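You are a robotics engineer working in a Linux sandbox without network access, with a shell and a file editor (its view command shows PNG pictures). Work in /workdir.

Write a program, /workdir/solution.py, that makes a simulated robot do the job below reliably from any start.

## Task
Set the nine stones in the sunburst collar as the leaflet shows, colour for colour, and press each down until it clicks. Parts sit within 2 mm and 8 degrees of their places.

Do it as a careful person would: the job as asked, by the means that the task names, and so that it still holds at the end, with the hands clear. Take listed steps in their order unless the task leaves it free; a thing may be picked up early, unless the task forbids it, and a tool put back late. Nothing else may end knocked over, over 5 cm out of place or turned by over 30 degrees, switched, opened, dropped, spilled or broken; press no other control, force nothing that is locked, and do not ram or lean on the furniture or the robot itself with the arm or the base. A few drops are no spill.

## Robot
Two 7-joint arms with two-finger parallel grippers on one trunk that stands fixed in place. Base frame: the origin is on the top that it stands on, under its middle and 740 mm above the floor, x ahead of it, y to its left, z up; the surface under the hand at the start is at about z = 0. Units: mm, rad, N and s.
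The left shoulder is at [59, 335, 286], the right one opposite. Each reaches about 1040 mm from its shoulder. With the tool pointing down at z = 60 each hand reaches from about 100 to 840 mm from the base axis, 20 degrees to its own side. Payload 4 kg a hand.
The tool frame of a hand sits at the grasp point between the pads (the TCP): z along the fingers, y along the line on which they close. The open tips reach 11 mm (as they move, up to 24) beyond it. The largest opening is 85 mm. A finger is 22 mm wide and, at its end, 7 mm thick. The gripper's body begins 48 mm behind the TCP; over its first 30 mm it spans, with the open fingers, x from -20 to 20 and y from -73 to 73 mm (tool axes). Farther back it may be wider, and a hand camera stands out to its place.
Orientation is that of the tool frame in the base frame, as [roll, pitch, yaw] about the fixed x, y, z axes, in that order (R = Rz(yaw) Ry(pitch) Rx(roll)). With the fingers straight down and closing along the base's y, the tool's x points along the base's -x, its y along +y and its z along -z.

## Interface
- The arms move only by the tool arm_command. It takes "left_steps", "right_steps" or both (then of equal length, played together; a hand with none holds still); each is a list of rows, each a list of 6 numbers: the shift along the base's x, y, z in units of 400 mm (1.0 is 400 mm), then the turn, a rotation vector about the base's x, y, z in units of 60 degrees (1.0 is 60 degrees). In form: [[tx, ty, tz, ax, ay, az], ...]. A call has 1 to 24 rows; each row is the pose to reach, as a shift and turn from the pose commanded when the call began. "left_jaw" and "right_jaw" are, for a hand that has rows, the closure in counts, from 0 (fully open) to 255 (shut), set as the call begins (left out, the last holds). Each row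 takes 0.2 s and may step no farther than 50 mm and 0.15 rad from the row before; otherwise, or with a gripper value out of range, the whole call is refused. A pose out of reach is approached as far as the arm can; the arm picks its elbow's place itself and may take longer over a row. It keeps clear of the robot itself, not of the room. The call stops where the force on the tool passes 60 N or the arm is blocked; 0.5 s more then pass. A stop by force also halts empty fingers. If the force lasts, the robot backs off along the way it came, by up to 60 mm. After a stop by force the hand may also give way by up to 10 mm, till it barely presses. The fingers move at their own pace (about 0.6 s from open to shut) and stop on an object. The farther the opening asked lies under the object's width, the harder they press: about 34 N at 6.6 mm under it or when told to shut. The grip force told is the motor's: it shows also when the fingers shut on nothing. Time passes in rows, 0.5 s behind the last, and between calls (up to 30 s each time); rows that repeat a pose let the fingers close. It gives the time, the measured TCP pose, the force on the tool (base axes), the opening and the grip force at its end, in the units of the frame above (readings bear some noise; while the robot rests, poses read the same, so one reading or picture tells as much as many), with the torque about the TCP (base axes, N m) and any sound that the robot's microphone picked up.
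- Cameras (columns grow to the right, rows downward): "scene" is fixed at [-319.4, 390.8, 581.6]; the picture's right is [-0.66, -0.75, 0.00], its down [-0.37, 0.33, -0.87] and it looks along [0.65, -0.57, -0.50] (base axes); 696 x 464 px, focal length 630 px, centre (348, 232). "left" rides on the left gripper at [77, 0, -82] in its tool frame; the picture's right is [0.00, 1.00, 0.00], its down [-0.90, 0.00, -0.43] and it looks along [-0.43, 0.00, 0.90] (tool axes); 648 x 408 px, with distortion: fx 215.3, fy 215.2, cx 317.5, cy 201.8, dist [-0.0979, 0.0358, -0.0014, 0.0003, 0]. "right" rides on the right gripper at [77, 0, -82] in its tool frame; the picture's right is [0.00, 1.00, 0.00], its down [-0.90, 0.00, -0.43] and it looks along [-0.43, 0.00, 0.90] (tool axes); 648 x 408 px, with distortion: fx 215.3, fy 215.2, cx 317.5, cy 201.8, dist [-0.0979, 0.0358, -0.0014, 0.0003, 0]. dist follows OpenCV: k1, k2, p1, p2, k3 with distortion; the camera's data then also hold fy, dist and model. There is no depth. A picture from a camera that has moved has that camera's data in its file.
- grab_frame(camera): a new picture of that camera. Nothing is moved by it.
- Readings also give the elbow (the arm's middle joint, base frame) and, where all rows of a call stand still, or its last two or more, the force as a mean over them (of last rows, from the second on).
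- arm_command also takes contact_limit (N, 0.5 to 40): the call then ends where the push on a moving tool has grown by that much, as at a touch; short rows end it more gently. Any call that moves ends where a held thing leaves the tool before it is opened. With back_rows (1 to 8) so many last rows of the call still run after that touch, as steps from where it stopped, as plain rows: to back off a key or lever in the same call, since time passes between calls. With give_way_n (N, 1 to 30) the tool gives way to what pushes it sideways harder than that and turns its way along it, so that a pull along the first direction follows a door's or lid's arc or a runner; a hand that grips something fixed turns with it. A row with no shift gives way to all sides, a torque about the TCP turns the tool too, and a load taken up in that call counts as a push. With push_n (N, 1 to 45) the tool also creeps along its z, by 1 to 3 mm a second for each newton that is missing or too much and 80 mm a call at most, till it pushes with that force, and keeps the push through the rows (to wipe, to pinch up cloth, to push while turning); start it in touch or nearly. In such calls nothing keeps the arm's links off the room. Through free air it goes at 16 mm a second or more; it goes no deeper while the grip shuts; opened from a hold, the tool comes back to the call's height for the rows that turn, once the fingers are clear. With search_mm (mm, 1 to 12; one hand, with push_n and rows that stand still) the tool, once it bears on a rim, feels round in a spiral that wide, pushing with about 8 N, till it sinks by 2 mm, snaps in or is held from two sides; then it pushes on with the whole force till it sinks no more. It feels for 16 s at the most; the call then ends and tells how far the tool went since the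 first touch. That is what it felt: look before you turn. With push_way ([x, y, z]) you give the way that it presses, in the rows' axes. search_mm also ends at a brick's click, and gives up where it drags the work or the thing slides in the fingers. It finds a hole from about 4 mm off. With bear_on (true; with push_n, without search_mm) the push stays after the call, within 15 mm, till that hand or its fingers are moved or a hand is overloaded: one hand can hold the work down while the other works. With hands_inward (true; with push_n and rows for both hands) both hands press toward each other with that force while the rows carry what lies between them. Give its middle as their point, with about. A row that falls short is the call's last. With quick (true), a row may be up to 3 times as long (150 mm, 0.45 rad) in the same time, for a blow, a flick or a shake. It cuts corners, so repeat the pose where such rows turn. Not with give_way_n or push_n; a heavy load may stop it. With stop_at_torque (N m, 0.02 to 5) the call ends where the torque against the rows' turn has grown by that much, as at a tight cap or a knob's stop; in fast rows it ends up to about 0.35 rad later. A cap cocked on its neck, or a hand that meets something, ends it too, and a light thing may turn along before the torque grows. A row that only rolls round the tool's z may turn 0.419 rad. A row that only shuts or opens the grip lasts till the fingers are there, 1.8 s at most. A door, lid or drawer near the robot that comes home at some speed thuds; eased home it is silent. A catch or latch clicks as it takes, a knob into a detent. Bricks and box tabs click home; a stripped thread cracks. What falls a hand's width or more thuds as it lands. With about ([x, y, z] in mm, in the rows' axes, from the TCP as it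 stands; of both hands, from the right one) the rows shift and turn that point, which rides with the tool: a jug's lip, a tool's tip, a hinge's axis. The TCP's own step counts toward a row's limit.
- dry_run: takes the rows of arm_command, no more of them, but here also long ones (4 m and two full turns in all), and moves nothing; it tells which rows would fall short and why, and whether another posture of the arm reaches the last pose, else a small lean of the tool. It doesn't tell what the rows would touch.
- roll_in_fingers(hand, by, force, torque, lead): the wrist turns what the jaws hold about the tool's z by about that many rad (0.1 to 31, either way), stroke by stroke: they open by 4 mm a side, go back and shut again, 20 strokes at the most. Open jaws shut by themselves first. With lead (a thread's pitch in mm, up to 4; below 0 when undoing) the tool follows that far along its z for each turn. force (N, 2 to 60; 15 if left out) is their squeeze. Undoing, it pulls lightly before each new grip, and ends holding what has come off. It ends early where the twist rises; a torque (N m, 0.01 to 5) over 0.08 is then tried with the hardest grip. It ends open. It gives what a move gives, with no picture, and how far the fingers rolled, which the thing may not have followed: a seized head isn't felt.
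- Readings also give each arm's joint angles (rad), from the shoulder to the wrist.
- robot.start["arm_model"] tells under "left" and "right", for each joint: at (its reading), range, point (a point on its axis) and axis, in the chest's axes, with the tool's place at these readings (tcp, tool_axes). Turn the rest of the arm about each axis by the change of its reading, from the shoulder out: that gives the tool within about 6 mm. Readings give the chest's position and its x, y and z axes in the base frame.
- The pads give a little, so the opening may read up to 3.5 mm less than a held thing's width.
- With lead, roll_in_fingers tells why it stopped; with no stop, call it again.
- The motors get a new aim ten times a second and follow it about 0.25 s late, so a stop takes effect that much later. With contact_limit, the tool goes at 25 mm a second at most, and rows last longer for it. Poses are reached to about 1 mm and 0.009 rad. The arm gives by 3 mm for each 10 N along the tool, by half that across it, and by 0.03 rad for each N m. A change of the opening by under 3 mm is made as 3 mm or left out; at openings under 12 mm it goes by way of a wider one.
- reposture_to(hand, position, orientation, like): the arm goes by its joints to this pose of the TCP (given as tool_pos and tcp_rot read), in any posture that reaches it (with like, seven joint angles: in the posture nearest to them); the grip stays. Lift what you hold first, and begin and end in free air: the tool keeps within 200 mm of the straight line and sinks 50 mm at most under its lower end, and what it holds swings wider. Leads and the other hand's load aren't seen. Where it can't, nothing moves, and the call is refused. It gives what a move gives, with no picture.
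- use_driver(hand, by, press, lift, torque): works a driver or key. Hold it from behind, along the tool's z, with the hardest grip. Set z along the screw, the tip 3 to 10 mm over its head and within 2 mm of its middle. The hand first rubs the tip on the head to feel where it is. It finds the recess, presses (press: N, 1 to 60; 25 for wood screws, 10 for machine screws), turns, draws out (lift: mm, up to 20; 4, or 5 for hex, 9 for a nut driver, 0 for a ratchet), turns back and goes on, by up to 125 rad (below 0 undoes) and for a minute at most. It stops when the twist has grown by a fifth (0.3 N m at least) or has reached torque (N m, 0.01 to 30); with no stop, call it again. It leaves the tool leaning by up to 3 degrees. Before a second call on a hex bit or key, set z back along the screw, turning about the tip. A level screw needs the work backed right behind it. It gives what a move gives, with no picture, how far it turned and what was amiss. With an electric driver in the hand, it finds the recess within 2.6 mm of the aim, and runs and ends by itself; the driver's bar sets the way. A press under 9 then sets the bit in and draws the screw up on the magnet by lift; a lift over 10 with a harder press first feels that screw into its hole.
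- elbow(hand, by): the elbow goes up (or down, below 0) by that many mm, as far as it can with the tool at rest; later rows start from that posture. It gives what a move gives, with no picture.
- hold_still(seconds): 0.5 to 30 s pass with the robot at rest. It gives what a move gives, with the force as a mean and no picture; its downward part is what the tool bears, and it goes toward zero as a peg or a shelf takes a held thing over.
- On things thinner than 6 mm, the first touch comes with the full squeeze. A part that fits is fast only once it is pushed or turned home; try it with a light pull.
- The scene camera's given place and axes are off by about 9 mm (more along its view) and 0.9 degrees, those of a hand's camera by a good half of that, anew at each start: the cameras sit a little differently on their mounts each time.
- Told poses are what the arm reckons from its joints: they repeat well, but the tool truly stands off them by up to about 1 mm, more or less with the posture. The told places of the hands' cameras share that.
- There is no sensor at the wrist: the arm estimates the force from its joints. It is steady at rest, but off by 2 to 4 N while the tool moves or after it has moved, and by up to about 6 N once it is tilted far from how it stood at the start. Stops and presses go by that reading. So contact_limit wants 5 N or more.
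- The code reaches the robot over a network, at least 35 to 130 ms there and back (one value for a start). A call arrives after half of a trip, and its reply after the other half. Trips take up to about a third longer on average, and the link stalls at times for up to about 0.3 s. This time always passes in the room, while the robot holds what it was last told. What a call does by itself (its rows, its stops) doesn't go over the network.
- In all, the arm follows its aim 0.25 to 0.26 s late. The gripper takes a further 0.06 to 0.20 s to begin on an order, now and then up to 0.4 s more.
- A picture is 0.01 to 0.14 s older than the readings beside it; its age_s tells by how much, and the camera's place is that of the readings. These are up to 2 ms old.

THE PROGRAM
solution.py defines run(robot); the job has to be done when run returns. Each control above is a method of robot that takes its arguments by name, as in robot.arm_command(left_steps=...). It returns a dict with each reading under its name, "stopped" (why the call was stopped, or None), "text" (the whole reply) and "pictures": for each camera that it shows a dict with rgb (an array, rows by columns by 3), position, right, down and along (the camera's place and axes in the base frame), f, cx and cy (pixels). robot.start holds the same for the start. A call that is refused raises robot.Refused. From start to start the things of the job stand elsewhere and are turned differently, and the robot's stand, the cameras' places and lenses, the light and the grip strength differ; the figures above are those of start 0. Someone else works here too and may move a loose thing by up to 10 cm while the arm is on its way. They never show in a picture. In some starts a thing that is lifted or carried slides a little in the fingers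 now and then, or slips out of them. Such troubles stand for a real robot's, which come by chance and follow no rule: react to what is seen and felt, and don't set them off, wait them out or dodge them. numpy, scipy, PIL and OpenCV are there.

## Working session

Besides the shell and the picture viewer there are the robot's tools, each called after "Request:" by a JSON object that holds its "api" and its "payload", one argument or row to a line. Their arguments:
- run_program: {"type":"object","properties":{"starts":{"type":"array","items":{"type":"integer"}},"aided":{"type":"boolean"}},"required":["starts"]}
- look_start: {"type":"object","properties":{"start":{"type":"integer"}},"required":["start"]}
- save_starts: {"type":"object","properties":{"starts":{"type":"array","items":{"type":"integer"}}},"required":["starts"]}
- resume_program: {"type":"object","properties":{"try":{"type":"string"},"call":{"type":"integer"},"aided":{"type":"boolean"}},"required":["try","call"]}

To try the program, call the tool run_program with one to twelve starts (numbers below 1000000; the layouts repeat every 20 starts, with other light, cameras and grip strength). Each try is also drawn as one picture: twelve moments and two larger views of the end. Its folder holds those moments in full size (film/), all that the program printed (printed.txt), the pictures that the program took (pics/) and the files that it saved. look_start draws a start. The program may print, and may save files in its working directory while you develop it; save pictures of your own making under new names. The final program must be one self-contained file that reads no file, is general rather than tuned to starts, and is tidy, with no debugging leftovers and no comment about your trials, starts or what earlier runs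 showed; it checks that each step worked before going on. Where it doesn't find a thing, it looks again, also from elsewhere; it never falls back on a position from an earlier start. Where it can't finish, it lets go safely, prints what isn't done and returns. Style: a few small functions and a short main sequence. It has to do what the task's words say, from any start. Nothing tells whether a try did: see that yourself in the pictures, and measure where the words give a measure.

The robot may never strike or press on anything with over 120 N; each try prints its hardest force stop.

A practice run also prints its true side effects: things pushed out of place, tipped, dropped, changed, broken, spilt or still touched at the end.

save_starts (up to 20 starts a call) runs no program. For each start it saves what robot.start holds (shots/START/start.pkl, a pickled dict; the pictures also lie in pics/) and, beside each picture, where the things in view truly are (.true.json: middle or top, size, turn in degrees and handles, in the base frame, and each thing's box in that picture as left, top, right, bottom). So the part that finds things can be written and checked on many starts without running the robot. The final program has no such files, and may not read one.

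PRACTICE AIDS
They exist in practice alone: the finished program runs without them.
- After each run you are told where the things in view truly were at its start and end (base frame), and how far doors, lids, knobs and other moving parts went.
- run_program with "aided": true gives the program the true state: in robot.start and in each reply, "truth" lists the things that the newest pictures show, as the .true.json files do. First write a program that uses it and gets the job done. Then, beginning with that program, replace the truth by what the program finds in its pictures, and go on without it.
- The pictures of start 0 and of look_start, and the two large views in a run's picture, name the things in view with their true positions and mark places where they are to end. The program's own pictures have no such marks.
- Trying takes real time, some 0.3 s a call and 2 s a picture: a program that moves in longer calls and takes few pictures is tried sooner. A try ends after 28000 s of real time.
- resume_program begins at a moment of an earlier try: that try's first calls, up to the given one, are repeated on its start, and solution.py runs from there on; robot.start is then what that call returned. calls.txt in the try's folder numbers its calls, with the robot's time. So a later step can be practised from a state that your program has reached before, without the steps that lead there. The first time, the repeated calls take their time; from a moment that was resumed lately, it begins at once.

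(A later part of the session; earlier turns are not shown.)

Request:
{"api": "run_program", "payload": {
  "starts": [2,3,4,5,6,7,9,10,12,13,14,15],
  "aided": true
}}

```text
start 2: the program ran to its end; ended at 242 s after 180 calls; force stops 0; side effects: none; picture: runs/010_start2/film.png
truly, at the start (base frame, mm): round stone middle [361.0, 125.0, 10.0], turned -129.0 degrees; square stone middle [382.0, -262.0, 10.0], turned -106.0 degrees; square stone middle [263.0, 145.0, 10.0], turned -72.0 degrees; square stone middle [283.0, -281.0, 10.0], turned -70.0 degrees; drop stone middle [275.0, -233.0, 10.0], turned -95.0 degrees; drop stone middle [323.0, 183.0, 10.0], turned -106.0 degrees; drop stone middle [324.0, -221.0, 10.0], turned -51.0 degrees; drop stone middle [333.0, -270.0, 10.0], turned -55.0 degrees; drop stone middle [274.0, 195.0, 10.0], turned -81.0 degrees; collar leaflet middle [572.0, 38.0, 133.0], turned -94.0 degrees; spare stone middle [375.0, -212.0, 10.0], turned -59.0 degrees; spare stone middle [312.0, 135.0, 10.0], turned -117.0 degrees; stone tray middle [317.0, 159.0, 5.0], turned -102.0 degrees; stone tray middle [328.0, -247.0, 5.0], turned -79.0 degrees; spare bead middle [365.0, -381.0, 11.0], turned -90.0 degrees; ribbed bead middle [315.0, -381.0, 8.0], turned -90.0 degrees
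truly, at the end (base frame, mm): round stone middle [345.0, -56.0, 33.0], turned -120.0 degrees; square stone middle [382.0, -258.0, 10.0], turned -107.0 degrees; square stone middle [311.0, -56.0, 33.0], turned -90.0 degrees; square stone middle [326.0, -84.0, 34.0], turned -91.0 degrees; drop stone middle [284.0, -55.0, 33.0], turned -90.0 degrees; drop stone middle [295.0, -92.0, 33.0], turned -90.0 degrees; drop stone middle [326.0, -116.0, 33.0], turned -90.0 degrees; drop stone middle [296.0, -19.0, 33.0], turned -90.0 degrees; drop stone middle [327.0, 4.0, 33.0], turned -91.0 degrees; charm bar middle [310.0, -542.0, 94.0], turned -90.0 degrees; sunburst collar middle [311.0, -56.0, 27.0], turned -90.0 degrees; barrel bead middle [265.0, -429.0, 10.0], turned -90.0 degrees; spare bead middle [315.0, -429.0, 10.0], turned -90.0 degrees; spare stone middle [312.0, 135.0, 10.0], turned -117.0 degrees; collar leaflet middle [572.0, 38.0, 133.0], turned -94.0 degrees; drum bead middle [265.0, -381.0, 12.0], turned -90.0 degrees

start 3: the program ran to its end; ended at 263 s after 186 calls; force stops 0; side effects: none; picture: runs/010_start3/film.png
truly, at the start (base frame, mm): round stone middle [360.0, 166.0, 10.0], turned -108.0 degrees; square stone middle [405.0, -231.0, 10.0], turned -116.0 degrees; square stone middle [262.0, 149.0, 10.0], turned -50.0 degrees; square stone middle [305.0, -233.0, 10.0], turned -80.0 degrees; drop stone middle [305.0, -183.0, 10.0], turned -105.0 degrees; drop stone middle [304.0, 206.0, 10.0], turned -84.0 degrees; drop stone middle [355.0, -180.0, 10.0], turned -61.0 degrees; drop stone middle [356.0, -230.0, 10.0], turned -65.0 degrees; drop stone middle [254.0, 199.0, 10.0], turned -60.0 degrees; collar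 leaflet middle [590.0, 90.0, 133.0], turned -99.0 degrees; spare stone middle [407.0, -180.0, 10.0], turned -69.0 degrees; stone tray middle [307.0, 182.0, 5.0], turned -80.0 degrees; spare stone middle [311.0, 157.0, 10.0], turned -95.0 degrees; stone tray middle [355.0, -207.0, 5.0], turned -89.0 degrees; sunburst collar middle [311.0, -5.0, 27.0], turned -90.0 degrees; spare bead middle [365.0, -331.0, 11.0], turned -90.0 degrees
truly, at the end (base frame, mm): round stone middle [345.0, -6.0, 33.0], turned -120.0 degrees; square stone middle [326.0, 23.0, 33.0], turned -90.0 degrees; square stone middle [311.0, -6.0, 33.0], turned 0.0 degrees; square stone middle [326.0, -34.0, 33.0], turned -90.0 degrees; drop stone middle [284.0, -5.0, 33.0], turned -90.0 degrees; drop stone middle [295.0, -42.0, 33.0], turned -91.0 degrees; drop stone middle [326.0, -66.0, 33.0], turned -90.0 degrees; drop stone middle [295.0, 31.0, 33.0], turned -90.0 degrees; drop stone middle [326.0, 55.0, 33.0], turned -90.0 degrees; charm bar middle [310.0, -492.0, 94.0], turned -90.0 degrees; sunburst collar middle [311.0, -6.0, 27.0], turned -90.0 degrees; barrel bead middle [265.0, -379.0, 10.0], turned -90.0 degrees; spare bead middle [315.0, -379.0, 10.0], turned -90.0 degrees; spare stone middle [311.0, 157.0, 10.0], turned -95.0 degrees; drum bead middle [265.0, -331.0, 12.0], turned -90.0 degrees; ring bead middle [365.0, -379.0, 8.0], turned -90.0 degrees

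start 4: the program ran to its end; ended at 292 s after 216 calls; force stops 0; side effects: none; picture: runs/010_start4/film.png
truly, at the start (base frame, mm): round stone middle [324.0, 127.0, 10.0], turned -118.0 degrees; square stone middle [297.0, -265.0, 10.0], turned -111.0 degrees; square stone middle [224.0, 128.0, 10.0], turned -60.0 degrees; square stone middle [198.0, -276.0, 10.0], turned -74.0 degrees; drop stone middle [194.0, -227.0, 10.0], turned -99.0 degrees; drop stone middle [276.0, 177.0, 10.0], turned -94.0 degrees; drop stone middle [243.0, -219.0, 10.0], turned -55.0 degrees; drop stone middle [249.0, -269.0, 10.0], turned -60.0 degrees; drop stone middle [226.0, 179.0, 10.0], turned -70.0 degrees; collar leaflet middle [521.0, 60.0, 133.0], turned -91.0 degrees; spare stone middle [274.0, 127.0, 10.0], turned -105.0 degrees; stone tray middle [275.0, 152.0, 5.0], turned -90.0 degrees; sunburst collar middle [261.0, -55.0, 27.0], turned -90.0 degrees; spare stone middle [295.0, -213.0, 10.0], turned -64.0 degrees; stone tray middle [245.0, -245.0, 5.0], turned -84.0 degrees; spare bead middle [315.0, -381.0, 11.0], turned -90.0 degrees
truly, at the end (base frame, mm): round stone middle [295.0, -55.0, 33.0], turned -120.0 degrees; square stone middle [276.0, -27.0, 33.0], turned -89.0 degrees; square stone middle [261.0, -56.0, 33.0], turned -89.0 degrees; square stone middle [276.0, -65.0, 33.0], turned 121.0 degrees; drop stone middle [239.0, -44.0, 34.0], turned -84.0 degrees; drop stone middle [246.0, -92.0, 33.0], turned -89.0 degrees; drop stone middle [279.0, -107.0, 36.0], turned -90.0 degrees; drop stone middle [246.0, -11.0, 36.0], turned -88.0 degrees; drop stone middle [276.0, 5.0, 33.0], turned -90.0 degrees; charm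 bar middle [260.0, -542.0, 94.0], turned -90.0 degrees; collar leaflet middle [521.0, 60.0, 133.0], turned -91.0 degrees; sunburst collar middle [261.0, -56.0, 27.0], turned -90.0 degrees; spare bead middle [265.0, -429.0, 10.0], turned -90.0 degrees; barrel bead middle [215.0, -429.0, 10.0], turned -90.0 degrees; spare stone middle [274.0, 127.0, 10.0], turned -105.0 degrees; ring bead middle [315.0, -429.0, 8.0], turned -90.0 degrees

start 5: the program ran to its end; ended at 254 s after 186 calls; force stops 0; side effects: none; picture: runs/010_start5/film.png
truly, at the start (base frame, mm): round stone middle [284.0, 169.0, 10.0], turned -107.0 degrees; square stone middle [412.0, -201.0, 10.0], turned -113.0 degrees; square stone middle [185.0, 151.0, 10.0], turned -50.0 degrees; square stone middle [313.0, -208.0, 10.0], turned -77.0 degrees; drop stone middle [311.0, -159.0, 10.0], turned -102.0 degrees; drop stone middle [227.0, 209.0, 10.0], turned -84.0 degrees; drop stone middle [360.0, -153.0, 10.0], turned -58.0 degrees; drop stone middle [363.0, -203.0, 10.0], turned -62.0 degrees; drop stone middle [177.0, 202.0, 10.0], turned -59.0 degrees; spare stone middle [412.0, -150.0, 10.0], turned -66.0 degrees; collar leaflet middle [604.0, 41.0, 133.0], turned -90.0 degrees; stone tray middle [361.0, -179.0, 5.0], turned -86.0 degrees; sunburst collar middle [311.0, -5.0, 27.0], turned -90.0 degrees; spare stone middle [234.0, 160.0, 10.0], turned -95.0 degrees; stone tray middle [230.0, 185.0, 5.0], turned -80.0 degrees; spare bead middle [365.0, -331.0, 11.0], turned -90.0 degrees
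truly, at the end (base frame, mm): round stone middle [345.0, -6.0, 33.0], turned -120.0 degrees; square stone middle [326.0, 23.0, 33.0], turned -90.0 degrees; square stone middle [213.0, 176.0, 10.0], turned -46.0 degrees; square stone middle [326.0, -34.0, 33.0], turned -91.0 degrees; drop stone middle [284.0, -6.0, 33.0], turned -90.0 degrees; drop stone middle [295.0, -42.0, 33.0], turned -89.0 degrees; drop stone middle [326.0, -66.0, 33.0], turned -90.0 degrees; drop stone middle [295.0, 31.0, 33.0], turned -90.0 degrees; drop stone middle [326.0, 55.0, 33.0], turned -90.0 degrees; charm bar middle [310.0, -492.0, 94.0], turned -90.0 degrees; sunburst collar middle [311.0, -6.0, 27.0], turned -90.0 degrees; barrel bead middle [265.0, -379.0, 10.0], turned -90.0 degrees; spare bead middle [315.0, -379.0, 10.0], turned -90.0 degrees; spare stone middle [412.0, -150.0, 10.0], turned -66.0 degrees; drum bead middle [265.0, -331.0, 12.0], turned -90.0 degrees; ring bead middle [365.0, -379.0, 8.0], turned -90.0 degrees

start 6: the program ran to its end; ended at 257 s after 190 calls; force stops 0; side effects: none; picture: runs/010_start6/film.png
truly, at the start (base frame, mm): round stone middle [364.0, 201.0, 10.0], turned -104.0 degrees; square stone middle [364.0, -214.0, 10.0], turned -118.0 degrees; square stone middle [267.0, 178.0, 10.0], turned -46.0 degrees; square stone middle [264.0, -213.0, 10.0], turned -82.0 degrees; drop stone middle [266.0, -164.0, 10.0], turned -107.0 degrees; drop stone middle [305.0, 238.0, 10.0], turned -80.0 degrees; drop stone middle [316.0, -162.0, 10.0], turned -62.0 degrees; drop stone middle [315.0, -212.0, 10.0], turned -67.0 degrees; drop stone middle [256.0, 228.0, 10.0], turned -56.0 degrees; collar leaflet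 middle [580.0, -42.0, 133.0], turned -87.0 degrees; spare stone middle [316.0, 190.0, 10.0], turned -91.0 degrees; stone tray middle [310.0, 214.0, 5.0], turned -76.0 degrees; spare stone middle [368.0, -163.0, 10.0], turned -71.0 degrees; sunburst collar middle [311.0, -5.0, 27.0], turned -90.0 degrees; stone tray middle [314.0, -189.0, 5.0], turned -91.0 degrees; spare bead middle [365.0, -331.0, 11.0], turned -90.0 degrees
truly, at the end (base frame, mm): round stone middle [345.0, -6.0, 33.0], turned -90.0 degrees; square stone middle [326.0, 23.0, 33.0], turned -91.0 degrees; square stone middle [311.0, -5.0, 33.0], turned -90.0 degrees; square stone middle [326.0, -34.0, 33.0], turned -91.0 degrees; drop stone middle [284.0, -5.0, 33.0], turned -91.0 degrees; drop stone middle [295.0, -42.0, 33.0], turned -90.0 degrees; drop stone middle [325.0, -66.0, 33.0], turned -90.0 degrees; drop stone middle [296.0, 32.0, 33.0], turned -91.0 degrees; drop stone middle [326.0, 55.0, 33.0], turned -90.0 degrees; charm bar middle [310.0, -492.0, 94.0], turned -90.0 degrees; sunburst collar middle [311.0, -5.0, 27.0], turned -91.0 degrees; barrel bead middle [265.0, -379.0, 10.0], turned -90.0 degrees; collar leaflet middle [580.0, -42.0, 133.0], turned -87.0 degrees; spare bead middle [315.0, -379.0, 10.0], turned -90.0 degrees; spare stone middle [368.0, -163.0, 10.0], turned -71.0 degrees; barrel bead middle [315.0, -601.0, 10.0], turned -90.0 degrees

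start 7: the program ran to its end; ended at 264 s after 186 calls; force stops 0; side effects: none; picture: runs/010_start7/film.png
truly, at the start (base frame, mm): round stone middle [234.0, 92.0, 10.0], turned -117.0 degrees; square stone middle [289.0, -275.0, 10.0], turned -135.0 degrees; square stone middle [134.0, 91.0, 10.0], turned -59.0 degrees; square stone middle [194.0, -244.0, 10.0], turned -99.0 degrees; drop stone middle [210.0, -198.0, 10.0], turned -124.0 degrees; drop stone middle [184.0, 141.0, 10.0], turned -93.0 degrees; drop stone middle [258.0, -211.0, 10.0], turned -80.0 degrees; drop stone middle [243.0, -259.0, 10.0], turned -84.0 degrees; drop stone middle [134.0, 142.0, 10.0], turned -69.0 degrees; collar leaflet middle [498.0, -91.0, 133.0], turned -90.0 degrees; sunburst collar middle [261.0, -55.0, 27.0], turned -90.0 degrees; spare stone middle [308.0, -228.0, 10.0], turned -88.0 degrees; spare stone middle [184.0, 92.0, 10.0], turned -104.0 degrees; stone tray middle [183.0, 117.0, 5.0], turned -89.0 degrees; charm leaflet middle [509.0, -540.0, 133.0], turned -90.0 degrees; spare bead middle [315.0, -381.0, 11.0], turned -90.0 degrees
truly, at the end (base frame, mm): round stone middle [295.0, -56.0, 33.0], turned -121.0 degrees; square stone middle [276.0, -27.0, 33.0], turned -91.0 degrees; square stone middle [261.0, -55.0, 33.0], turned -91.0 degrees; square stone middle [276.0, -84.0, 33.0], turned -90.0 degrees; drop stone middle [234.0, -55.0, 33.0], turned -91.0 degrees; drop stone middle [245.0, -92.0, 33.0], turned -90.0 degrees; drop stone middle [275.0, -116.0, 33.0], turned -90.0 degrees; drop stone middle [246.0, -18.0, 33.0], turned -91.0 degrees; drop stone middle [277.0, 5.0, 33.0], turned -90.0 degrees; charm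 bar middle [260.0, -542.0, 94.0], turned -90.0 degrees; collar leaflet middle [498.0, -91.0, 133.0], turned -90.0 degrees; sunburst collar middle [261.0, -55.0, 27.0], turned -91.0 degrees; spare bead middle [265.0, -429.0, 10.0], turned -90.0 degrees; barrel bead middle [215.0, -429.0, 10.0], turned -90.0 degrees; ring bead middle [315.0, -429.0, 8.0], turned -90.0 degrees; bead tray middle [265.0, -405.0, 5.0], turned -90.0 degrees

start 9: the program ran to its end; ended at 222 s after 170 calls; force stops 0; side effects: none; picture: runs/010_start9/film.png
truly, at the start (base frame, mm): round stone middle [295.0, 123.0, 10.0], turned -142.0 degrees; square stone middle [249.0, -249.0, 10.0], turned -120.0 degrees; square stone middle [204.0, 165.0, 10.0], turned -85.0 degrees; square stone middle [149.0, -244.0, 10.0], turned -84.0 degrees; drop stone middle [153.0, -195.0, 10.0], turned -109.0 degrees; drop stone middle [271.0, 189.0, 10.0], turned -119.0 degrees; drop stone middle [202.0, -195.0, 10.0], turned -64.0 degrees; drop stone middle [200.0, -245.0, 10.0], turned -69.0 degrees; drop stone middle [226.0, 211.0, 10.0], turned -94.0 degrees; collar leaflet middle [511.0, -75.0, 133.0], turned -94.0 degrees; sunburst collar middle [261.0, -55.0, 27.0], turned -90.0 degrees; spare stone middle [254.0, -198.0, 10.0], turned -73.0 degrees; spare bead middle [315.0, -381.0, 11.0], turned -90.0 degrees; stone tray middle [200.0, -221.0, 5.0], turned -93.0 degrees; stone tray middle [260.0, 167.0, 5.0], turned -115.0 degrees; spare stone middle [249.0, 144.0, 10.0], turned -130.0 degrees
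truly, at the end (base frame, mm): round stone middle [295.0, -54.0, 33.0], turned -150.0 degrees; square stone middle [241.0, -204.0, 10.0], turned -95.0 degrees; square stone middle [261.0, -54.0, 33.0], turned -90.0 degrees; square stone middle [143.0, -207.0, 10.0], turned -83.0 degrees; drop stone middle [157.0, -179.0, 10.0], turned -110.0 degrees; drop stone middle [245.0, -91.0, 33.0], turned -90.0 degrees; drop stone middle [207.0, -179.0, 10.0], turned -65.0 degrees; drop stone middle [149.0, -231.0, 10.0], turned 158.0 degrees; drop stone middle [276.0, 6.0, 33.0], turned -90.0 degrees; charm bar middle [260.0, -542.0, 94.0], turned -90.0 degrees; collar leaflet middle [511.0, -75.0, 133.0], turned -94.0 degrees; sunburst collar middle [261.0, -54.0, 27.0], turned -90.0 degrees; spare bead middle [265.0, -429.0, 10.0], turned -90.0 degrees; barrel bead middle [215.0, -429.0, 10.0], turned -90.0 degrees; ring bead middle [315.0, -429.0, 8.0], turned -90.0 degrees; bead tray middle [265.0, -405.0, 5.0], turned -90.0 degrees

start 10: the program ran to its end; ended at 258 s after 184 calls; force stops 0; side effects: none; picture: runs/010_start10/film.png
truly, at the start (base frame, mm): round stone middle [315.0, 254.0, 10.0], turned -106.0 degrees; square stone middle [374.0, -165.0, 10.0], turned -115.0 degrees; square stone middle [217.0, 234.0, 10.0], turned -48.0 degrees; square stone middle [274.0, -168.0, 10.0], turned -79.0 degrees; drop stone middle [273.0, -119.0, 10.0], turned -104.0 degrees; drop stone middle [257.0, 293.0, 10.0], turned -82.0 degrees; drop stone middle [323.0, -115.0, 10.0], turned -60.0 degrees; drop stone middle [324.0, -166.0, 10.0], turned -64.0 degrees; drop stone middle [208.0, 285.0, 10.0], turned -58.0 degrees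; collar leaflet middle [565.0, 25.0, 133.0], turned -80.0 degrees; sunburst collar middle [311.0, 45.0, 27.0], turned -90.0 degrees; spare stone middle [266.0, 244.0, 10.0], turned -93.0 degrees; stone tray middle [261.0, 269.0, 5.0], turned -78.0 degrees; spare stone middle [375.0, -114.0, 10.0], turned -68.0 degrees; stone tray middle [323.0, -142.0, 5.0], turned -88.0 degrees; spare bead middle [365.0, -281.0, 11.0], turned -90.0 degrees
truly, at the end (base frame, mm): round stone middle [344.0, 44.0, 33.0], turned -119.0 degrees; square stone middle [326.0, 73.0, 33.0], turned -91.0 degrees; square stone middle [310.0, 44.0, 33.0], turned -90.0 degrees; square stone middle [326.0, 16.0, 33.0], turned -90.0 degrees; drop stone middle [284.0, 44.0, 33.0], turned -90.0 degrees; drop stone middle [256.0, 295.0, 10.0], turned -81.0 degrees; drop stone middle [326.0, -16.0, 33.0], turned -90.0 degrees; drop stone middle [295.0, 81.0, 33.0], turned -90.0 degrees; drop stone middle [207.0, 287.0, 10.0], turned -58.0 degrees; sunburst collar middle [311.0, 44.0, 27.0], turned -90.0 degrees; charm bar middle [310.0, -442.0, 94.0], turned -90.0 degrees; collar leaflet middle [565.0, 25.0, 133.0], turned -80.0 degrees; spare stone middle [375.0, -114.0, 10.0], turned -68.0 degrees; barrel bead middle [315.0, -551.0, 10.0], turned -90.0 degrees; stone tray middle [323.0, -142.0, 5.0], turned -88.0 degrees; barrel bead middle [365.0, -551.0, 11.0], turned -90.0 degrees

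start 12: the program ran to its end; ended at 289 s after 216 calls; force stops 0; side effects: none; picture: runs/010_start12/film.png
truly, at the start (base frame, mm): round stone middle [213.0, 143.0, 10.0], turned -89.0 degrees; square stone middle [291.0, -279.0, 10.0], turned -120.0 degrees; square stone middle [124.0, 97.0, 10.0], turned -32.0 degrees; square stone middle [191.0, -273.0, 10.0], turned -84.0 degrees; drop stone middle [195.0, -224.0, 10.0], turned -109.0 degrees; drop stone middle [146.0, 165.0, 10.0], turned -66.0 degrees; drop stone middle [245.0, -225.0, 10.0], turned -65.0 degrees; drop stone middle [242.0, -275.0, 10.0], turned -69.0 degrees; drop stone middle [101.0, 143.0, 10.0], turned -42.0 degrees; collar leaflet middle [475.0, -62.0, 133.0], turned -86.0 degrees; spare stone middle [297.0, -228.0, 10.0], turned -73.0 degrees; charm leaflet middle [459.0, -540.0, 133.0], turned -90.0 degrees; spare bead middle [265.0, -381.0, 11.0], turned -90.0 degrees; stone tray middle [242.0, -251.0, 5.0], turned -93.0 degrees; ring bead middle [265.0, -429.0, 8.0], turned -90.0 degrees; ribbed bead middle [215.0, -381.0, 8.0], turned -90.0 degrees
truly, at the end (base frame, mm): round stone middle [245.0, -55.0, 33.0], turned -90.0 degrees; square stone middle [226.0, -27.0, 33.0], turned -90.0 degrees; square stone middle [211.0, -56.0, 33.0], turned 0.0 degrees; square stone middle [227.0, -83.0, 34.0], turned -91.0 degrees; drop stone middle [184.0, -50.0, 36.0], turned -89.0 degrees; drop stone middle [196.0, -92.0, 34.0], turned -90.0 degrees; drop stone middle [226.0, -112.0, 36.0], turned -90.0 degrees; drop stone middle [196.0, -13.0, 36.0], turned -90.0 degrees; drop stone middle [226.0, 5.0, 34.0], turned -89.0 degrees; collar leaflet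 middle [475.0, -62.0, 133.0], turned -86.0 degrees; charm bar middle [210.0, -542.0, 94.0], turned -90.0 degrees; sunburst collar middle [211.0, -56.0, 27.0], turned -90.0 degrees; charm leaflet middle [459.0, -540.0, 133.0], turned -90.0 degrees; ring bead middle [265.0, -429.0, 8.0], turned -90.0 degrees; spare bead middle [215.0, -429.0, 10.0], turned -90.0 degrees; spare bead middle [265.0, -381.0, 11.0], turned -90.0 degrees

start 13: the program ran to its end; ended at 286 s after 202 calls; force stops 0; side effects: none; picture: runs/010_start13/film.png
truly, at the start (base frame, mm): round stone middle [311.0, 266.0, 10.0], turned -106.0 degrees; square stone middle [203.0, -155.0, 10.0], turned -114.0 degrees; square stone middle [213.0, 246.0, 10.0], turned -49.0 degrees; square stone middle [103.0, -161.0, 10.0], turned -78.0 degrees; drop stone middle [101.0, -111.0, 10.0], turned -103.0 degrees; drop stone middle [253.0, 305.0, 10.0], turned -82.0 degrees; drop stone middle [151.0, -106.0, 10.0], turned -58.0 degrees; drop stone middle [154.0, -157.0, 10.0], turned -63.0 degrees; drop stone middle [204.0, 296.0, 10.0], turned -58.0 degrees; collar leaflet middle [493.0, 118.0, 133.0], turned -89.0 degrees; sunburst collar middle [261.0, 45.0, 27.0], turned -90.0 degrees; spare stone middle [203.0, -104.0, 10.0], turned -67.0 degrees; stone tray middle [151.0, -133.0, 5.0], turned -87.0 degrees; spare stone middle [262.0, 256.0, 10.0], turned -94.0 degrees; spare bead middle [315.0, -281.0, 11.0], turned -90.0 degrees; stone tray middle [257.0, 280.0, 5.0], turned -79.0 degrees
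truly, at the end (base frame, mm): round stone middle [294.0, 45.0, 33.0], turned -119.0 degrees; square stone middle [276.0, 73.0, 33.0], turned -90.0 degrees; square stone middle [260.0, 45.0, 33.0], turned -90.0 degrees; square stone middle [276.0, 16.0, 33.0], turned -89.0 degrees; drop stone middle [234.0, 44.0, 33.0], turned -90.0 degrees; drop stone middle [245.0, 8.0, 33.0], turned -90.0 degrees; drop stone middle [276.0, -15.0, 33.0], turned -90.0 degrees; drop stone middle [245.0, 81.0, 33.0], turned -89.0 degrees; drop stone middle [275.0, 105.0, 33.0], turned -90.0 degrees; charm bar middle [260.0, -442.0, 94.0], turned -90.0 degrees; sunburst collar middle [260.0, 45.0, 27.0], turned -90.0 degrees; collar leaflet middle [493.0, 118.0, 133.0], turned -89.0 degrees; barrel bead middle [265.0, -551.0, 10.0], turned -90.0 degrees; loop nut middle [215.0, -551.0, 17.0], turned -65.0 degrees; barrel bead middle [315.0, -551.0, 11.0], turned -90.0 degrees; bead tray middle [265.0, -575.0, 5.0], turned -90.0 degrees

start 14: the program ran to its end; ended at 273 s after 186 calls; force stops 0; side effects: none; picture: runs/010_start14/film.png
truly, at the start (base frame, mm): round stone middle [306.0, 186.0, 10.0], turned -80.0 degrees; square stone middle [332.0, -211.0, 10.0], turned -116.0 degrees; square stone middle [226.0, 126.0, 10.0], turned -23.0 degrees; square stone middle [232.0, -212.0, 10.0], turned -80.0 degrees; drop stone middle [232.0, -163.0, 10.0], turned -105.0 degrees; drop stone middle [237.0, 196.0, 10.0], turned -57.0 degrees; drop stone middle [282.0, -160.0, 10.0], turned -61.0 degrees; drop stone middle [283.0, -210.0, 10.0], turned -65.0 degrees; drop stone middle [196.0, 167.0, 10.0], turned -32.0 degrees; spare stone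 middle [334.0, -160.0, 10.0], turned -69.0 degrees; collar leaflet middle [586.0, 63.0, 133.0], turned -84.0 degrees; sunburst collar middle [311.0, -5.0, 27.0], turned -90.0 degrees; stone tray middle [281.0, -187.0, 5.0], turned -89.0 degrees; spare bead middle [365.0, -331.0, 11.0], turned -90.0 degrees; ribbed bead middle [315.0, -331.0, 8.0], turned -90.0 degrees; spare stone middle [266.0, 156.0, 10.0], turned -68.0 degrees
truly, at the end (base frame, mm): round stone middle [345.0, -6.0, 33.0], turned -90.0 degrees; square stone middle [326.0, 23.0, 34.0], turned -88.0 degrees; square stone middle [311.0, -6.0, 33.0], turned 0.0 degrees; square stone middle [326.0, -34.0, 34.0], turned -90.0 degrees; drop stone middle [284.0, -6.0, 34.0], turned -90.0 degrees; drop stone middle [296.0, -43.0, 33.0], turned -89.0 degrees; drop stone middle [326.0, -66.0, 33.0], turned -90.0 degrees; drop stone middle [295.0, 31.0, 34.0], turned -88.0 degrees; drop stone middle [325.0, 54.0, 33.0], turned -90.0 degrees; charm bar middle [310.0, -492.0, 94.0], turned -90.0 degrees; sunburst collar middle [311.0, -6.0, 27.0], turned -89.0 degrees; barrel bead middle [265.0, -379.0, 10.0], turned -90.0 degrees; spare bead middle [315.0, -379.0, 10.0], turned -90.0 degrees; spare stone middle [334.0, -160.0, 10.0], turned -69.0 degrees; spare stone middle [266.0, 156.0, 10.0], turned -68.0 degrees; collar leaflet middle [586.0, 63.0, 133.0], turned -84.0 degrees

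start 15: the program ran to its end; ended at 253 s after 186 calls; force stops 0; side effects: none; picture: runs/010_start15/film.png
truly, at the start (base frame, mm): round stone middle [322.0, 140.0, 10.0], turned -115.0 degrees; square stone middle [354.0, -212.0, 10.0], turned -114.0 degrees; square stone middle [222.0, 136.0, 10.0], turned -58.0 degrees; square stone middle [254.0, -218.0, 10.0], turned -78.0 degrees; drop stone middle [253.0, -169.0, 10.0], turned -103.0 degrees; drop stone middle [272.0, 187.0, 10.0], turned -91.0 degrees; drop stone middle [302.0, -164.0, 10.0], turned -59.0 degrees; drop stone middle [305.0, -214.0, 10.0], turned -63.0 degrees; drop stone middle [221.0, 187.0, 10.0], turned -67.0 degrees; collar leaflet middle [571.0, -35.0, 133.0], turned -100.0 degrees; spare stone middle [354.0, -161.0, 10.0], turned -67.0 degrees; sunburst collar middle [311.0, -5.0, 27.0], turned -90.0 degrees; stone tray middle [303.0, -190.0, 5.0], turned -87.0 degrees; spare bead middle [365.0, -331.0, 11.0], turned -90.0 degrees; ribbed bead middle [315.0, -331.0, 8.0], turned -90.0 degrees; ring bead middle [365.0, -379.0, 8.0], turned -90.0 degrees
truly, at the end (base frame, mm): round stone middle [345.0, -6.0, 33.0], turned -120.0 degrees; square stone middle [326.0, 23.0, 34.0], turned -90.0 degrees; square stone middle [311.0, -6.0, 33.0], turned -89.0 degrees; square stone middle [326.0, -34.0, 34.0], turned -90.0 degrees; drop stone middle [284.0, -6.0, 33.0], turned -91.0 degrees; drop stone middle [296.0, -42.0, 33.0], turned -90.0 degrees; drop stone middle [326.0, -66.0, 33.0], turned -90.0 degrees; drop stone middle [295.0, 31.0, 33.0], turned -90.0 degrees; drop stone middle [326.0, 55.0, 33.0], turned -90.0 degrees; charm bar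 middle [310.0, -492.0, 94.0], turned -90.0 degrees; sunburst collar middle [311.0, -6.0, 27.0], turned -90.0 degrees; collar leaflet middle [571.0, -35.0, 133.0], turned -100.0 degrees; barrel bead middle [265.0, -379.0, 10.0], turned -90.0 degrees; spare stone middle [272.0, 138.0, 10.0], turned -103.0 degrees; loop nut middle [265.0, -601.0, 17.0], turned -65.0 degrees; spare bead middle [315.0, -379.0, 10.0], turned -90.0 degrees
```

```bash
cd /workdir; for s in 2 4 5 9 10 12; do echo "## $s"; grep -E "^(==|LOST|MOVED|OFF|SET|NONE|LIFT)|reach|thud|leaves|left the" runs/010_start$s/log.txt | sed -E "s/\('[a-z]+ stone', //g; s/\.0([],])/\1/g; s/err.* w / w /; s/ t [0-9.]+ \[[^]]*\]//" | tr '\n' ' ' | sed 's/==/\n==/g' | grep -vE "OFF \[ *-?[01]\.[0-9]? +-?[01]\.[0-9]? +-2[123]\.[0-9]? *\] SET True \(0, 0\)" | cut -c1-420; done; grep -h "SET False" runs/010_start{3,6,7,13,14,15}/log.txt
```

```text
## 2

== black [382, -262, 10], -106, 0) go l [ 382.  -262.    72.8] -16  w 0.0 30.8 F [-1.1, 2, 0.2] ['stopped in row 1 (left hand): the held thing left the tool; the commanded pose is now the measured one'] LIFT [382, -258, 10], -107, 0) OFF [-14.1 -28.4 -37.8] LOST LOSTAT [[382, -258, 10], -107, 0), [311, -55, 33], -90, 0), [283, -281, 10], -70, 0)] 
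== black [283, -281, 10], -70, 0) LIFT [283, -279, 49], -71, 0) OFF [  0.8   0.5 -20.8] SET False (0, 0) [326, -84, 34], -90, 0) 
## 4

== black [198, -276, 10], -74, 0) go l [ 198. -276.   80.] 16  w 34.7 0.1 F [1, -2, 0.1] ["left hand out of reach, approached as far as the arm can: row 7 (row 7: the arm would meet the robot's body; s"] LIFT [196, -268, 49], -73, 1) OFF [ -5.8  -0.5 -22.3] SET False (0, -1.2) [280, -76, 37], -91, 0) 
== purple [249, -269, 10], -60, 0) LIFT [246, -263, 50], -63, 0) OFF [ -7.5  -0.5 -21.5] SET False (0, -1.2) [249, -10, 36], -89, 0) 
== teal [194, -227, 10], -99, 0) LIFT [196, -218, 49], -110, 0) OFF [ -1.   -1.2 -22. ] SET False (0, -1.2) [237, -46, 36], -90, 1) 
== teal [243, -219, 10], -55, 0) LIFT [239, -215, 51], -58, 0) OFF [ -8.8  -0.8 -22.4] SET False (0, -1.2) [279, -107, 36], -90, 0) 
## 5

== white [185, 151, 10], -50, 0) LIFT [217, 181, 10], -50, 0) OFF [   2.3 -202.   -61.7] LOST LOSTAT [[412, -201, 10], -113, 0), [217, 181, 10], -50, 0), [313, -208, 10], -77, 0)] 
== purple [363, -203, 10], -62, 0) LIFT [363, -203, 48], -63, 0) OFF [  0.3  -0.6 -23. ] SET True (1.2, 0) [296, 32, 33], -90, 0) 
== teal [311, -159, 10], -102, 0) LIFT [311, -160, 50], -103, 2) OFF [  1.   -0.2 -23.4] SET True (1.2, 0) [284, -5, 33], -90, 0) 
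== teal [360, -153, 10], -58, 0) LIFT [360, -153, 50], -58, 0) OFF [  1.1  -0.3 -22.1] SET True (1.2, 0) [326, -66, 33], -90, 0) 
## 9

== black [249, -249, 10], -120, 0) LIFT [226, -229, 10], -125, 0) OFF [-14.4 -27.7 -39.6] LOST LOSTAT [[226, -229, 10], -125, 0), [261, -55, 33], -90, 0), [149, -244, 10], -84, 0)] 
== black [149, -244, 10], -84, 0) go l [ 149. -244.   80.] 6  w 34.8 0.1 F [-0.8, -1, 0.4] ['left hand out of reach, approached as far as the arm can: row 7 (row 7: the arm would meet the other arm; shor'] go l [ 149.  -244.    75.2] 6  w 0.0 19.8 F [0.5, -0.9, 0.7] ['stopped in row 1 (left hand): the held thing left the tool; the commanded pose is now the measured one'] LIFT [149, -227, 10], -83, 0) OFF [-25.2  11.3
== purple [200, -245, 10], -69, 0) MOVED [200, -243, 10], -69, 0) LIFT [202, -192, 10], -65, 0) OFF [ -52.3 -191.8  -61.4] LOST LOSTAT [[152, -192, 10], -109, 0), [271, 189, 10], -119, 0), [202, -192, 10], -65, 0), [144, -244, 10], 158, 0), [226, 211, 10], -94, 0)] 
== teal [153, -195, 10], -109, 0) MOVED [152, -192, 10], -109, 0) LIFT [157, -179, 10], -110, 0) OFF [  2.1 -53.6 -38.3] LOST LOSTAT [[157, -179, 10], -110, 0), [245, -91, 33], -90, 0), [207, -179, 10], -65, 0), [149, -231, 10], 158, 0), [276, 6, 33], -90, 0)] 
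== teal [202, -195, 10], -64, 0) MOVED [207, -179, 10], -65, 0) LIFT [207, -179, 10], -65, 0) OFF [-39.3   7.5 -37.8] LOST LOSTAT [[157, -179, 10], -110, 0), [245, -91, 33], -90, 0), [207, -179, 10], -65, 0), [149, -231, 10], 158, 0), [276, 6, 33], -90, 0)] 
## 10

== purple [324, -166, 10], -64, 0) LIFT [325, -166, 51], -65, 0) OFF [  1.2  -1.  -22.2] SET True (0, -1.2) [295, 82, 33], -90, 0) 
== purple [257, 293, 10], -82, 0) go r [257.  293.   32.5] 8  w 0.0 29.0 F [-0.3, -0.3, 0.6] ['stopped in row 2 (right hand): the held thing left the tool; the commanded pose is now the measured one'] LIFT [256, 295, 10], -81, 0) OFF [ -0.5  71.9 -45.5] LOST LOSTAT [[273, -119, 10], -104, 0), [256, 295, 10], -81, 0), [323, -115, 10], -60, 0), [295, 82, 33], -90, 0), [208, 285, 10], -58, 0)] 
== teal [208, 285, 10], -58, 0) LIFT [207, 287, 10], -58, 0) OFF [-31.  -26.4 -44.3] LOST LOSTAT [[273, -119, 10], -104, 0), [256, 295, 10], -81, 0), [323, -115, 10], -60, 0), [295, 82, 33], -90, 0), [207, 287, 10], -58, 0)] 
## 12

== black [191, -273, 10], -84, 0) go l [ 191. -273.   80.] 6  w 34.9 0.0 F [-0.9, 2.5, 0.2] ["left hand out of reach, approached as far as the arm can: row 7 (row 7: the arm would meet the robot's body; s"] LIFT [191, -267, 49], -84, 0) OFF [ -1.1   0.  -22.3] SET False (0, -1.2) [227, -79, 36], -90, 5) 
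== purple [242, -275, 10], -69, 0) LIFT [241, -270, 49], -73, 0) OFF [ -1.9  -0.8 -21.9] SET False (0, -1.2) [196, -13, 36], -90, 1) 
== purple [146, 165, 10], -66, 0) LIFT [147, 165, 50], -66, 0) OFF [  0.3   0.5 -21.7] SET False (0, 0) [196, -92, 34], -90, 0) 
== teal [101, 143, 10], -42, 0) LIFT [102, 144, 50], -41, 0) OFF [  0.3   0.5 -20.6] SET False (0, 0) [226, 5, 34], -90, 1) 
== teal [195, -224, 10], -109, 0) LIFT [197, -219, 50], -111, 0) OFF [  2.4  -0.1 -22.6] SET False (0, -1.2) [184, -51, 36], -89, 1) 
== teal [245, -225, 10], -65, 0) LIFT [244, -220, 49], -68, 0) OFF [ -1.9  -0.1 -22.8] SET False (0, -1.2) [226, -112, 36], -90, 1) 
SET False (0, 0) ('square stone', [327.0, 23.0, 34.0], -90.0, 1)
SET False (0, 0) ('square stone', [327.0, -34.0, 34.0], -90.0, 0)
SET False (0, 0) ('drop stone', [296.0, 31.0, 34.0], -90.0, 0)
SET False (0, 0) ('drop stone', [284.0, -6.0, 34.0], -90.0, 0)
SET False (0, 0) ('square stone', [326.0, 23.0, 34.0], -90.0, 0)
SET False (0, 0) ('square stone', [327.0, -33.0, 34.0], -90.0, 0)
```

```bash
cd /workdir; f(){ grep -A$3 -m1 -F "$2" runs/010_start$1/log.txt | sed -E 's/\] \[[^]]*\] w/] w/; s/the force on the tool changed by as much as was asked.*//'| cut -c1-260; }; f 2 "== black ('square stone', [382" 6; f 10 "== purple ('drop stone', [257" 22;  f 5 "== white" 7; f 9 "== black" 7; f 14 "== black" 12
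```

```text
== black ('square stone', [382.0, -262.0, 10.0], -106.0, 0)
go l [ 382. -262.   80.] -16 err [-0.3 -0.2  1.3] w 34.7 0.0 F [-0.8, 2.3, -0.7] t 108.6 [ 0.9  1.2 -0.7  0.8  0.6  1.3  2.1] []
go l [ 382.  -262.    32.5] -16 err [-0.7 -0.1  1. ] w 34.7 0.1 F [0.4, 2.4, -0.3] t 109.5 [ 0.9  1.2 -0.6  0.8  0.6  1.3  2.1] []
go l [ 382.  -262.    32.5] -16 err [ 0.9 -1.5  6.9] w 0.0 28.1 F [0.4, 2.5, 7.2] t 111.1 [ 0.9  1.2 -0.6  0.8  0.6  1.3  2.1] []
go l [ 382.  -262.    72.8] -16 err [-0.5  0.4  0. ] w 0.0 30.8 F [-1.1, 2.0, 0.2] t 111.9 [ 0.9  1.2 -0.7  0.8  0.6  1.3  2.1] ['stopped in row 1 (left hand): the held thing left the tool; the commanded pose is now the measured one']
LIFT ('square stone', [382.0, -258.0, 10.0], -107.0, 0)
go l [326.4 -26.4  72. ] 0 err [-1.3 -0.2 -1.2] w 0.0 29.8 F [-2.4, 1.3, 0.6] t 114.6 [ 0.5  0.7 -0.6  1.8  0.6  0.8  1.7] []
== purple ('drop stone', [257.0, 293.0, 10.0], -82.0, 0)
go r [257. 293.  80.] 8 err [ 0.1 -0.4  1.5] w 34.8 0.1 F [0.1, -0.2, -0.8] t 196.1 [ 1.   1.1 -0.7  0.9  0.6  1.3  1.7] []
go r [257.  293.   32.5] 8 err [0.  0.  1.2] w 34.8 0.1 F [-1.1, 0.3, 1.2] t 197.1 [ 1.   1.2 -0.6  0.9  0.6  1.2  1.7] []
go r [257.  293.   32.5] 8 err [0.5 1.9 6.7] w 0.0 29.0 F [-0.3, -0.3, 0.6] t 198.8 [ 1.   1.2 -0.6  0.9  0.6  1.2  1.7] ['stopped in row 2 (right hand): the held thing left the tool; the commanded pose is now the measured one']
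go r [257. 293.  72.] 8 err [0.8 1.3 6.3] w 0.0 28.7 F [-1.0, -0.2, -0.3] t 199.6 [ 1.   1.1 -0.7  0.9  0.6  1.3  1.7] []
LIFT ('drop stone', [256.0, 295.0, 10.0], -81.0, 0)
go r [295.4   7.9  72. ] 0 err [0.1 2.2 6.5] w 0.0 28.5 F [-0.6, 1.2, 0.0] t 201.8 [ 0.5  0.7 -0.7  1.9  0.6  0.7  1.6] []
OVER ('drop stone', [295.0, 82.0, 33.0], -90.0, 0)
OFF [ -0.5  71.9 -45.5]
LOST
go r [295.4   7.9 112. ] 0 err [0.4 1.5 6.4] w 34.8 0.0 F [-0.4, -0.2, -0.6] t 203.1 [ 0.4  0.6 -0.7  1.9  0.5  0.8  1.7] []
LOSTAT [('drop stone', [273.0, -119.0, 10.0], -104.0, 0), ('drop stone', [256.0, 295.0, 10.0], -81.0, 0), ('drop stone', [323.0, -115.0, 10.0], -60.0, 0), ('drop stone', [295.0, 82.0, 33.0], -90.0, 0), ('drop stone', [208.0, 285.0, 10.0], -58.0, 0)]
== teal ('drop stone', [208.0, 285.0, 10.0], -58.0, 0)
go r [208. 285.  80.] 32 err [0.5 1.8 6. ] w 34.8 0.1 F [-0.1, -0.8, -0.1] t 205.5 [ 1.   1.1 -0.8  1.   0.7  1.3  2. ] []
go r [208.  285.   32.5] 32 err [0.2 1.6 6.6] w 34.8 0.1 F [-0.9, 0.2, 0.9] t 206.5 [ 1.   1.1 -0.7  1.   0.7  1.2  2. ] []
go r [208.  285.   32.5] 32 err [0.2 1.4 6.4] w 0.0 28.9 F [-1.2, 0.0, 0.1] t 208.1 [ 1.   1.1 -0.7  1.   0.7  1.2  2. ] []
go r [208. 285.  72.] 32 err [0.6 2.1 5.9] w 0.0 29.3 F [-1.1, -0.1, -1.5] t 208.8 [ 1.   1.1 -0.8  1.   0.7  1.3  2. ] []
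LIFT ('drop stone', [207.0, 287.0, 10.0], -58.0, 0)
go r [325.9 105.7  72. ] 0 err [0.1 2.7 5.3] w 0.0 29.0 F [-0.6, 0.7, -0.3] t 211.4 [ 0.6  0.8 -0.7  1.6  0.6  0.9  1.6] []
OVER ('drop stone', [295.0, 82.0, 33.0], -90.0, 0)
OFF [-31.  -26.4 -44.3]
LOST
go r [325.9 105.7 112. ] 0 err [-0.2  1.8  6. ] w 34.8 0.0 F [-1.7, 0.8, -0.6] t 212.2 [ 0.6  0.8 -0.7  1.5  0.6  1.   1.7] []
== white ('square stone', [185.0, 151.0, 10.0], -50.0, 0)
go r [185. 151.  80.] 40 err [-0.3 -0.2 -0.4] w 35.6 0.2 F [-1.3, 0.1, 0.8] t 83.2 [ 0.8  0.9 -0.8  1.6  0.7  1.   1.9] []
go r [185.  151.   32.5] 40 err [ 0.2 -0.2 -0.6] w 35.6 0.1 F [-1.8, 0.3, 0.9] t 84.4 [ 0.9  0.9 -0.8  1.7  0.8  0.9  1.9] []
go r [185.  151.   32.5] 40 err [ 0.3 -0.1 -0.6] w 0.0 29.6 F [-1.8, 0.2, 0.7] t 86.0 [ 0.9  0.9 -0.8  1.7  0.8  0.9  1.9] []
go r [185. 151.  72.] 40 err [-0.2  0.5 -0.4] w 0.0 30.0 F [-1.4, 0.8, -0.3] t 87.0 [ 0.8  0.9 -0.8  1.6  0.7  1.   1.9] []
LIFT ('square stone', [217.0, 181.0, 10.0], -50.0, 0)
go r [310.6  -5.   72. ] 0 err [ 0.1 -1.  -0.3] w 0.0 29.9 F [0.3, 1.3, 0.1] t 88.8 [ 0.4  0.7 -0.7  1.9  0.6  0.7  1.6] []
OVER ('square stone', [313.0, -208.0, 10.0], -77.0, 0)
== black ('square stone', [249.0, -249.0, 10.0], -120.0, 0)
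go l [ 249. -249.   80.] -30 err [-0.6 -0.9  0. ] w 35.2 0.0 F [-0.6, -1.3, 1.3] t 111.0 [ 0.9  1.  -0.7  1.1  0.7  1.2  2. ] []
go l [ 249.  -249.    32.5] -30 err [-0.6 -0.4  0. ] w 35.2 0.0 F [0.0, -1.4, 1.9] t 112.1 [ 1.   1.1 -0.7  1.2  0.7  1.1  2. ] []
go l [ 249.  -249.    32.5] -30 err [-0.5 -0.4  0.3] w 0.0 20.5 F [0.1, -1.5, 1.9] t 113.6 [ 1.   1.1 -0.7  1.2  0.7  1.1  2. ] []
go l [ 249. -249.   72.] -30 err [-0.8  0.3 -0.9] w 0.0 20.3 F [-0.3, -0.6, 2.2] t 115.2 [ 0.9  1.1 -0.7  1.1  0.7  1.2  2. ] []
LIFT ('square stone', [226.0, -229.0, 10.0], -125.0, 0)
go l [276.4 -26.4  72. ] 0 err [-1.  -0.9  0.6] w 0.0 19.8 F [-1.3, 0.3, -0.7] t 117.9 [ 0.6  0.7 -0.6  1.9  0.6  0.7  1.6] []
OVER ('square stone', [261.0, -55.0, 33.0], -90.0, 0)
== black ('square stone', [332.0, -211.0, 10.0], -116.0, 0)
go l [ 332. -211.   80.] -26 err [ 0.   0.3 -1. ] w 34.8 0.0 F [-0.5, -0.2, -1.4] t 118.2 [ 0.8  1.  -0.7  1.2  0.7  1.2  2.1] []
go l [ 332.  -211.    32.5] -26 err [-0.1 -0.6 -0.2] w 34.8 0.0 F [0.4, 1.1, -0.6] t 120.1 [ 0.8  1.1 -0.7  1.2  0.7  1.1  2.1] []
go l [ 332.  -211.    32.5] -26 err [-0.1 -0.6 -0.3] w 14.0 43.4 F [0.5, 1.1, -0.5] t 122.0 [ 0.8  1.1 -0.7  1.2  0.7  1.1  2.1] []
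go l [ 332. -211.   72.] -26 err [-0.5 -0.6 -0.2] w 14.0 43.9 F [-0.9, 0.2, -0.2] t 122.9 [ 0.8  1.  -0.7  1.2  0.7  1.2  2.1] []
LIFT ('square stone', [331.0, -212.0, 50.0], -116.0, 0)
go l [326.4  23.6  72. ] 0 err [0.  0.7 0. ] w 14.0 43.7 F [0.2, 1.0, 0.5] t 124.9 [ 0.4  0.7 -0.6  2.   0.6  0.7  1.7] []
OVER ('square stone', [325.0, 24.0, 50.0], -90.0, 1)
OFF [ -1.4  -0.3 -22. ]
go l [327.8  23.9  62. ] 0 err [-0.3 -0.6 -1. ] w 14.0 43.8 F [-0.2, 2.0, -0.1] t 125.9 [ 0.4  0.7 -0.6  2.   0.6  0.7  1.7] []
go l [327.8  23.9  55.7] 0 err [ 0.3 -0.5  0. ] w 14.0 43.8 F [0.3, 1.9, 0.4] t 128.7 [ 0.4  0.7 -0.6  2.   0.6  0.7  1.7] ['stopped in row 10 (left hand): 
go l [327.8  23.9  55.7] 0 err [ 0.3 -0.8  0. ] w 14.0 43.8 F [0.6, 2.2, 3.9] t 132.1 [ 0.4  0.7 -0.6  2.   0.6  0.7  1.7] ['stopped in row 14 (left hand): 
SET False (0, 0) ('square stone', [327.0, 23.0, 34.0], -90.0, 1)
```

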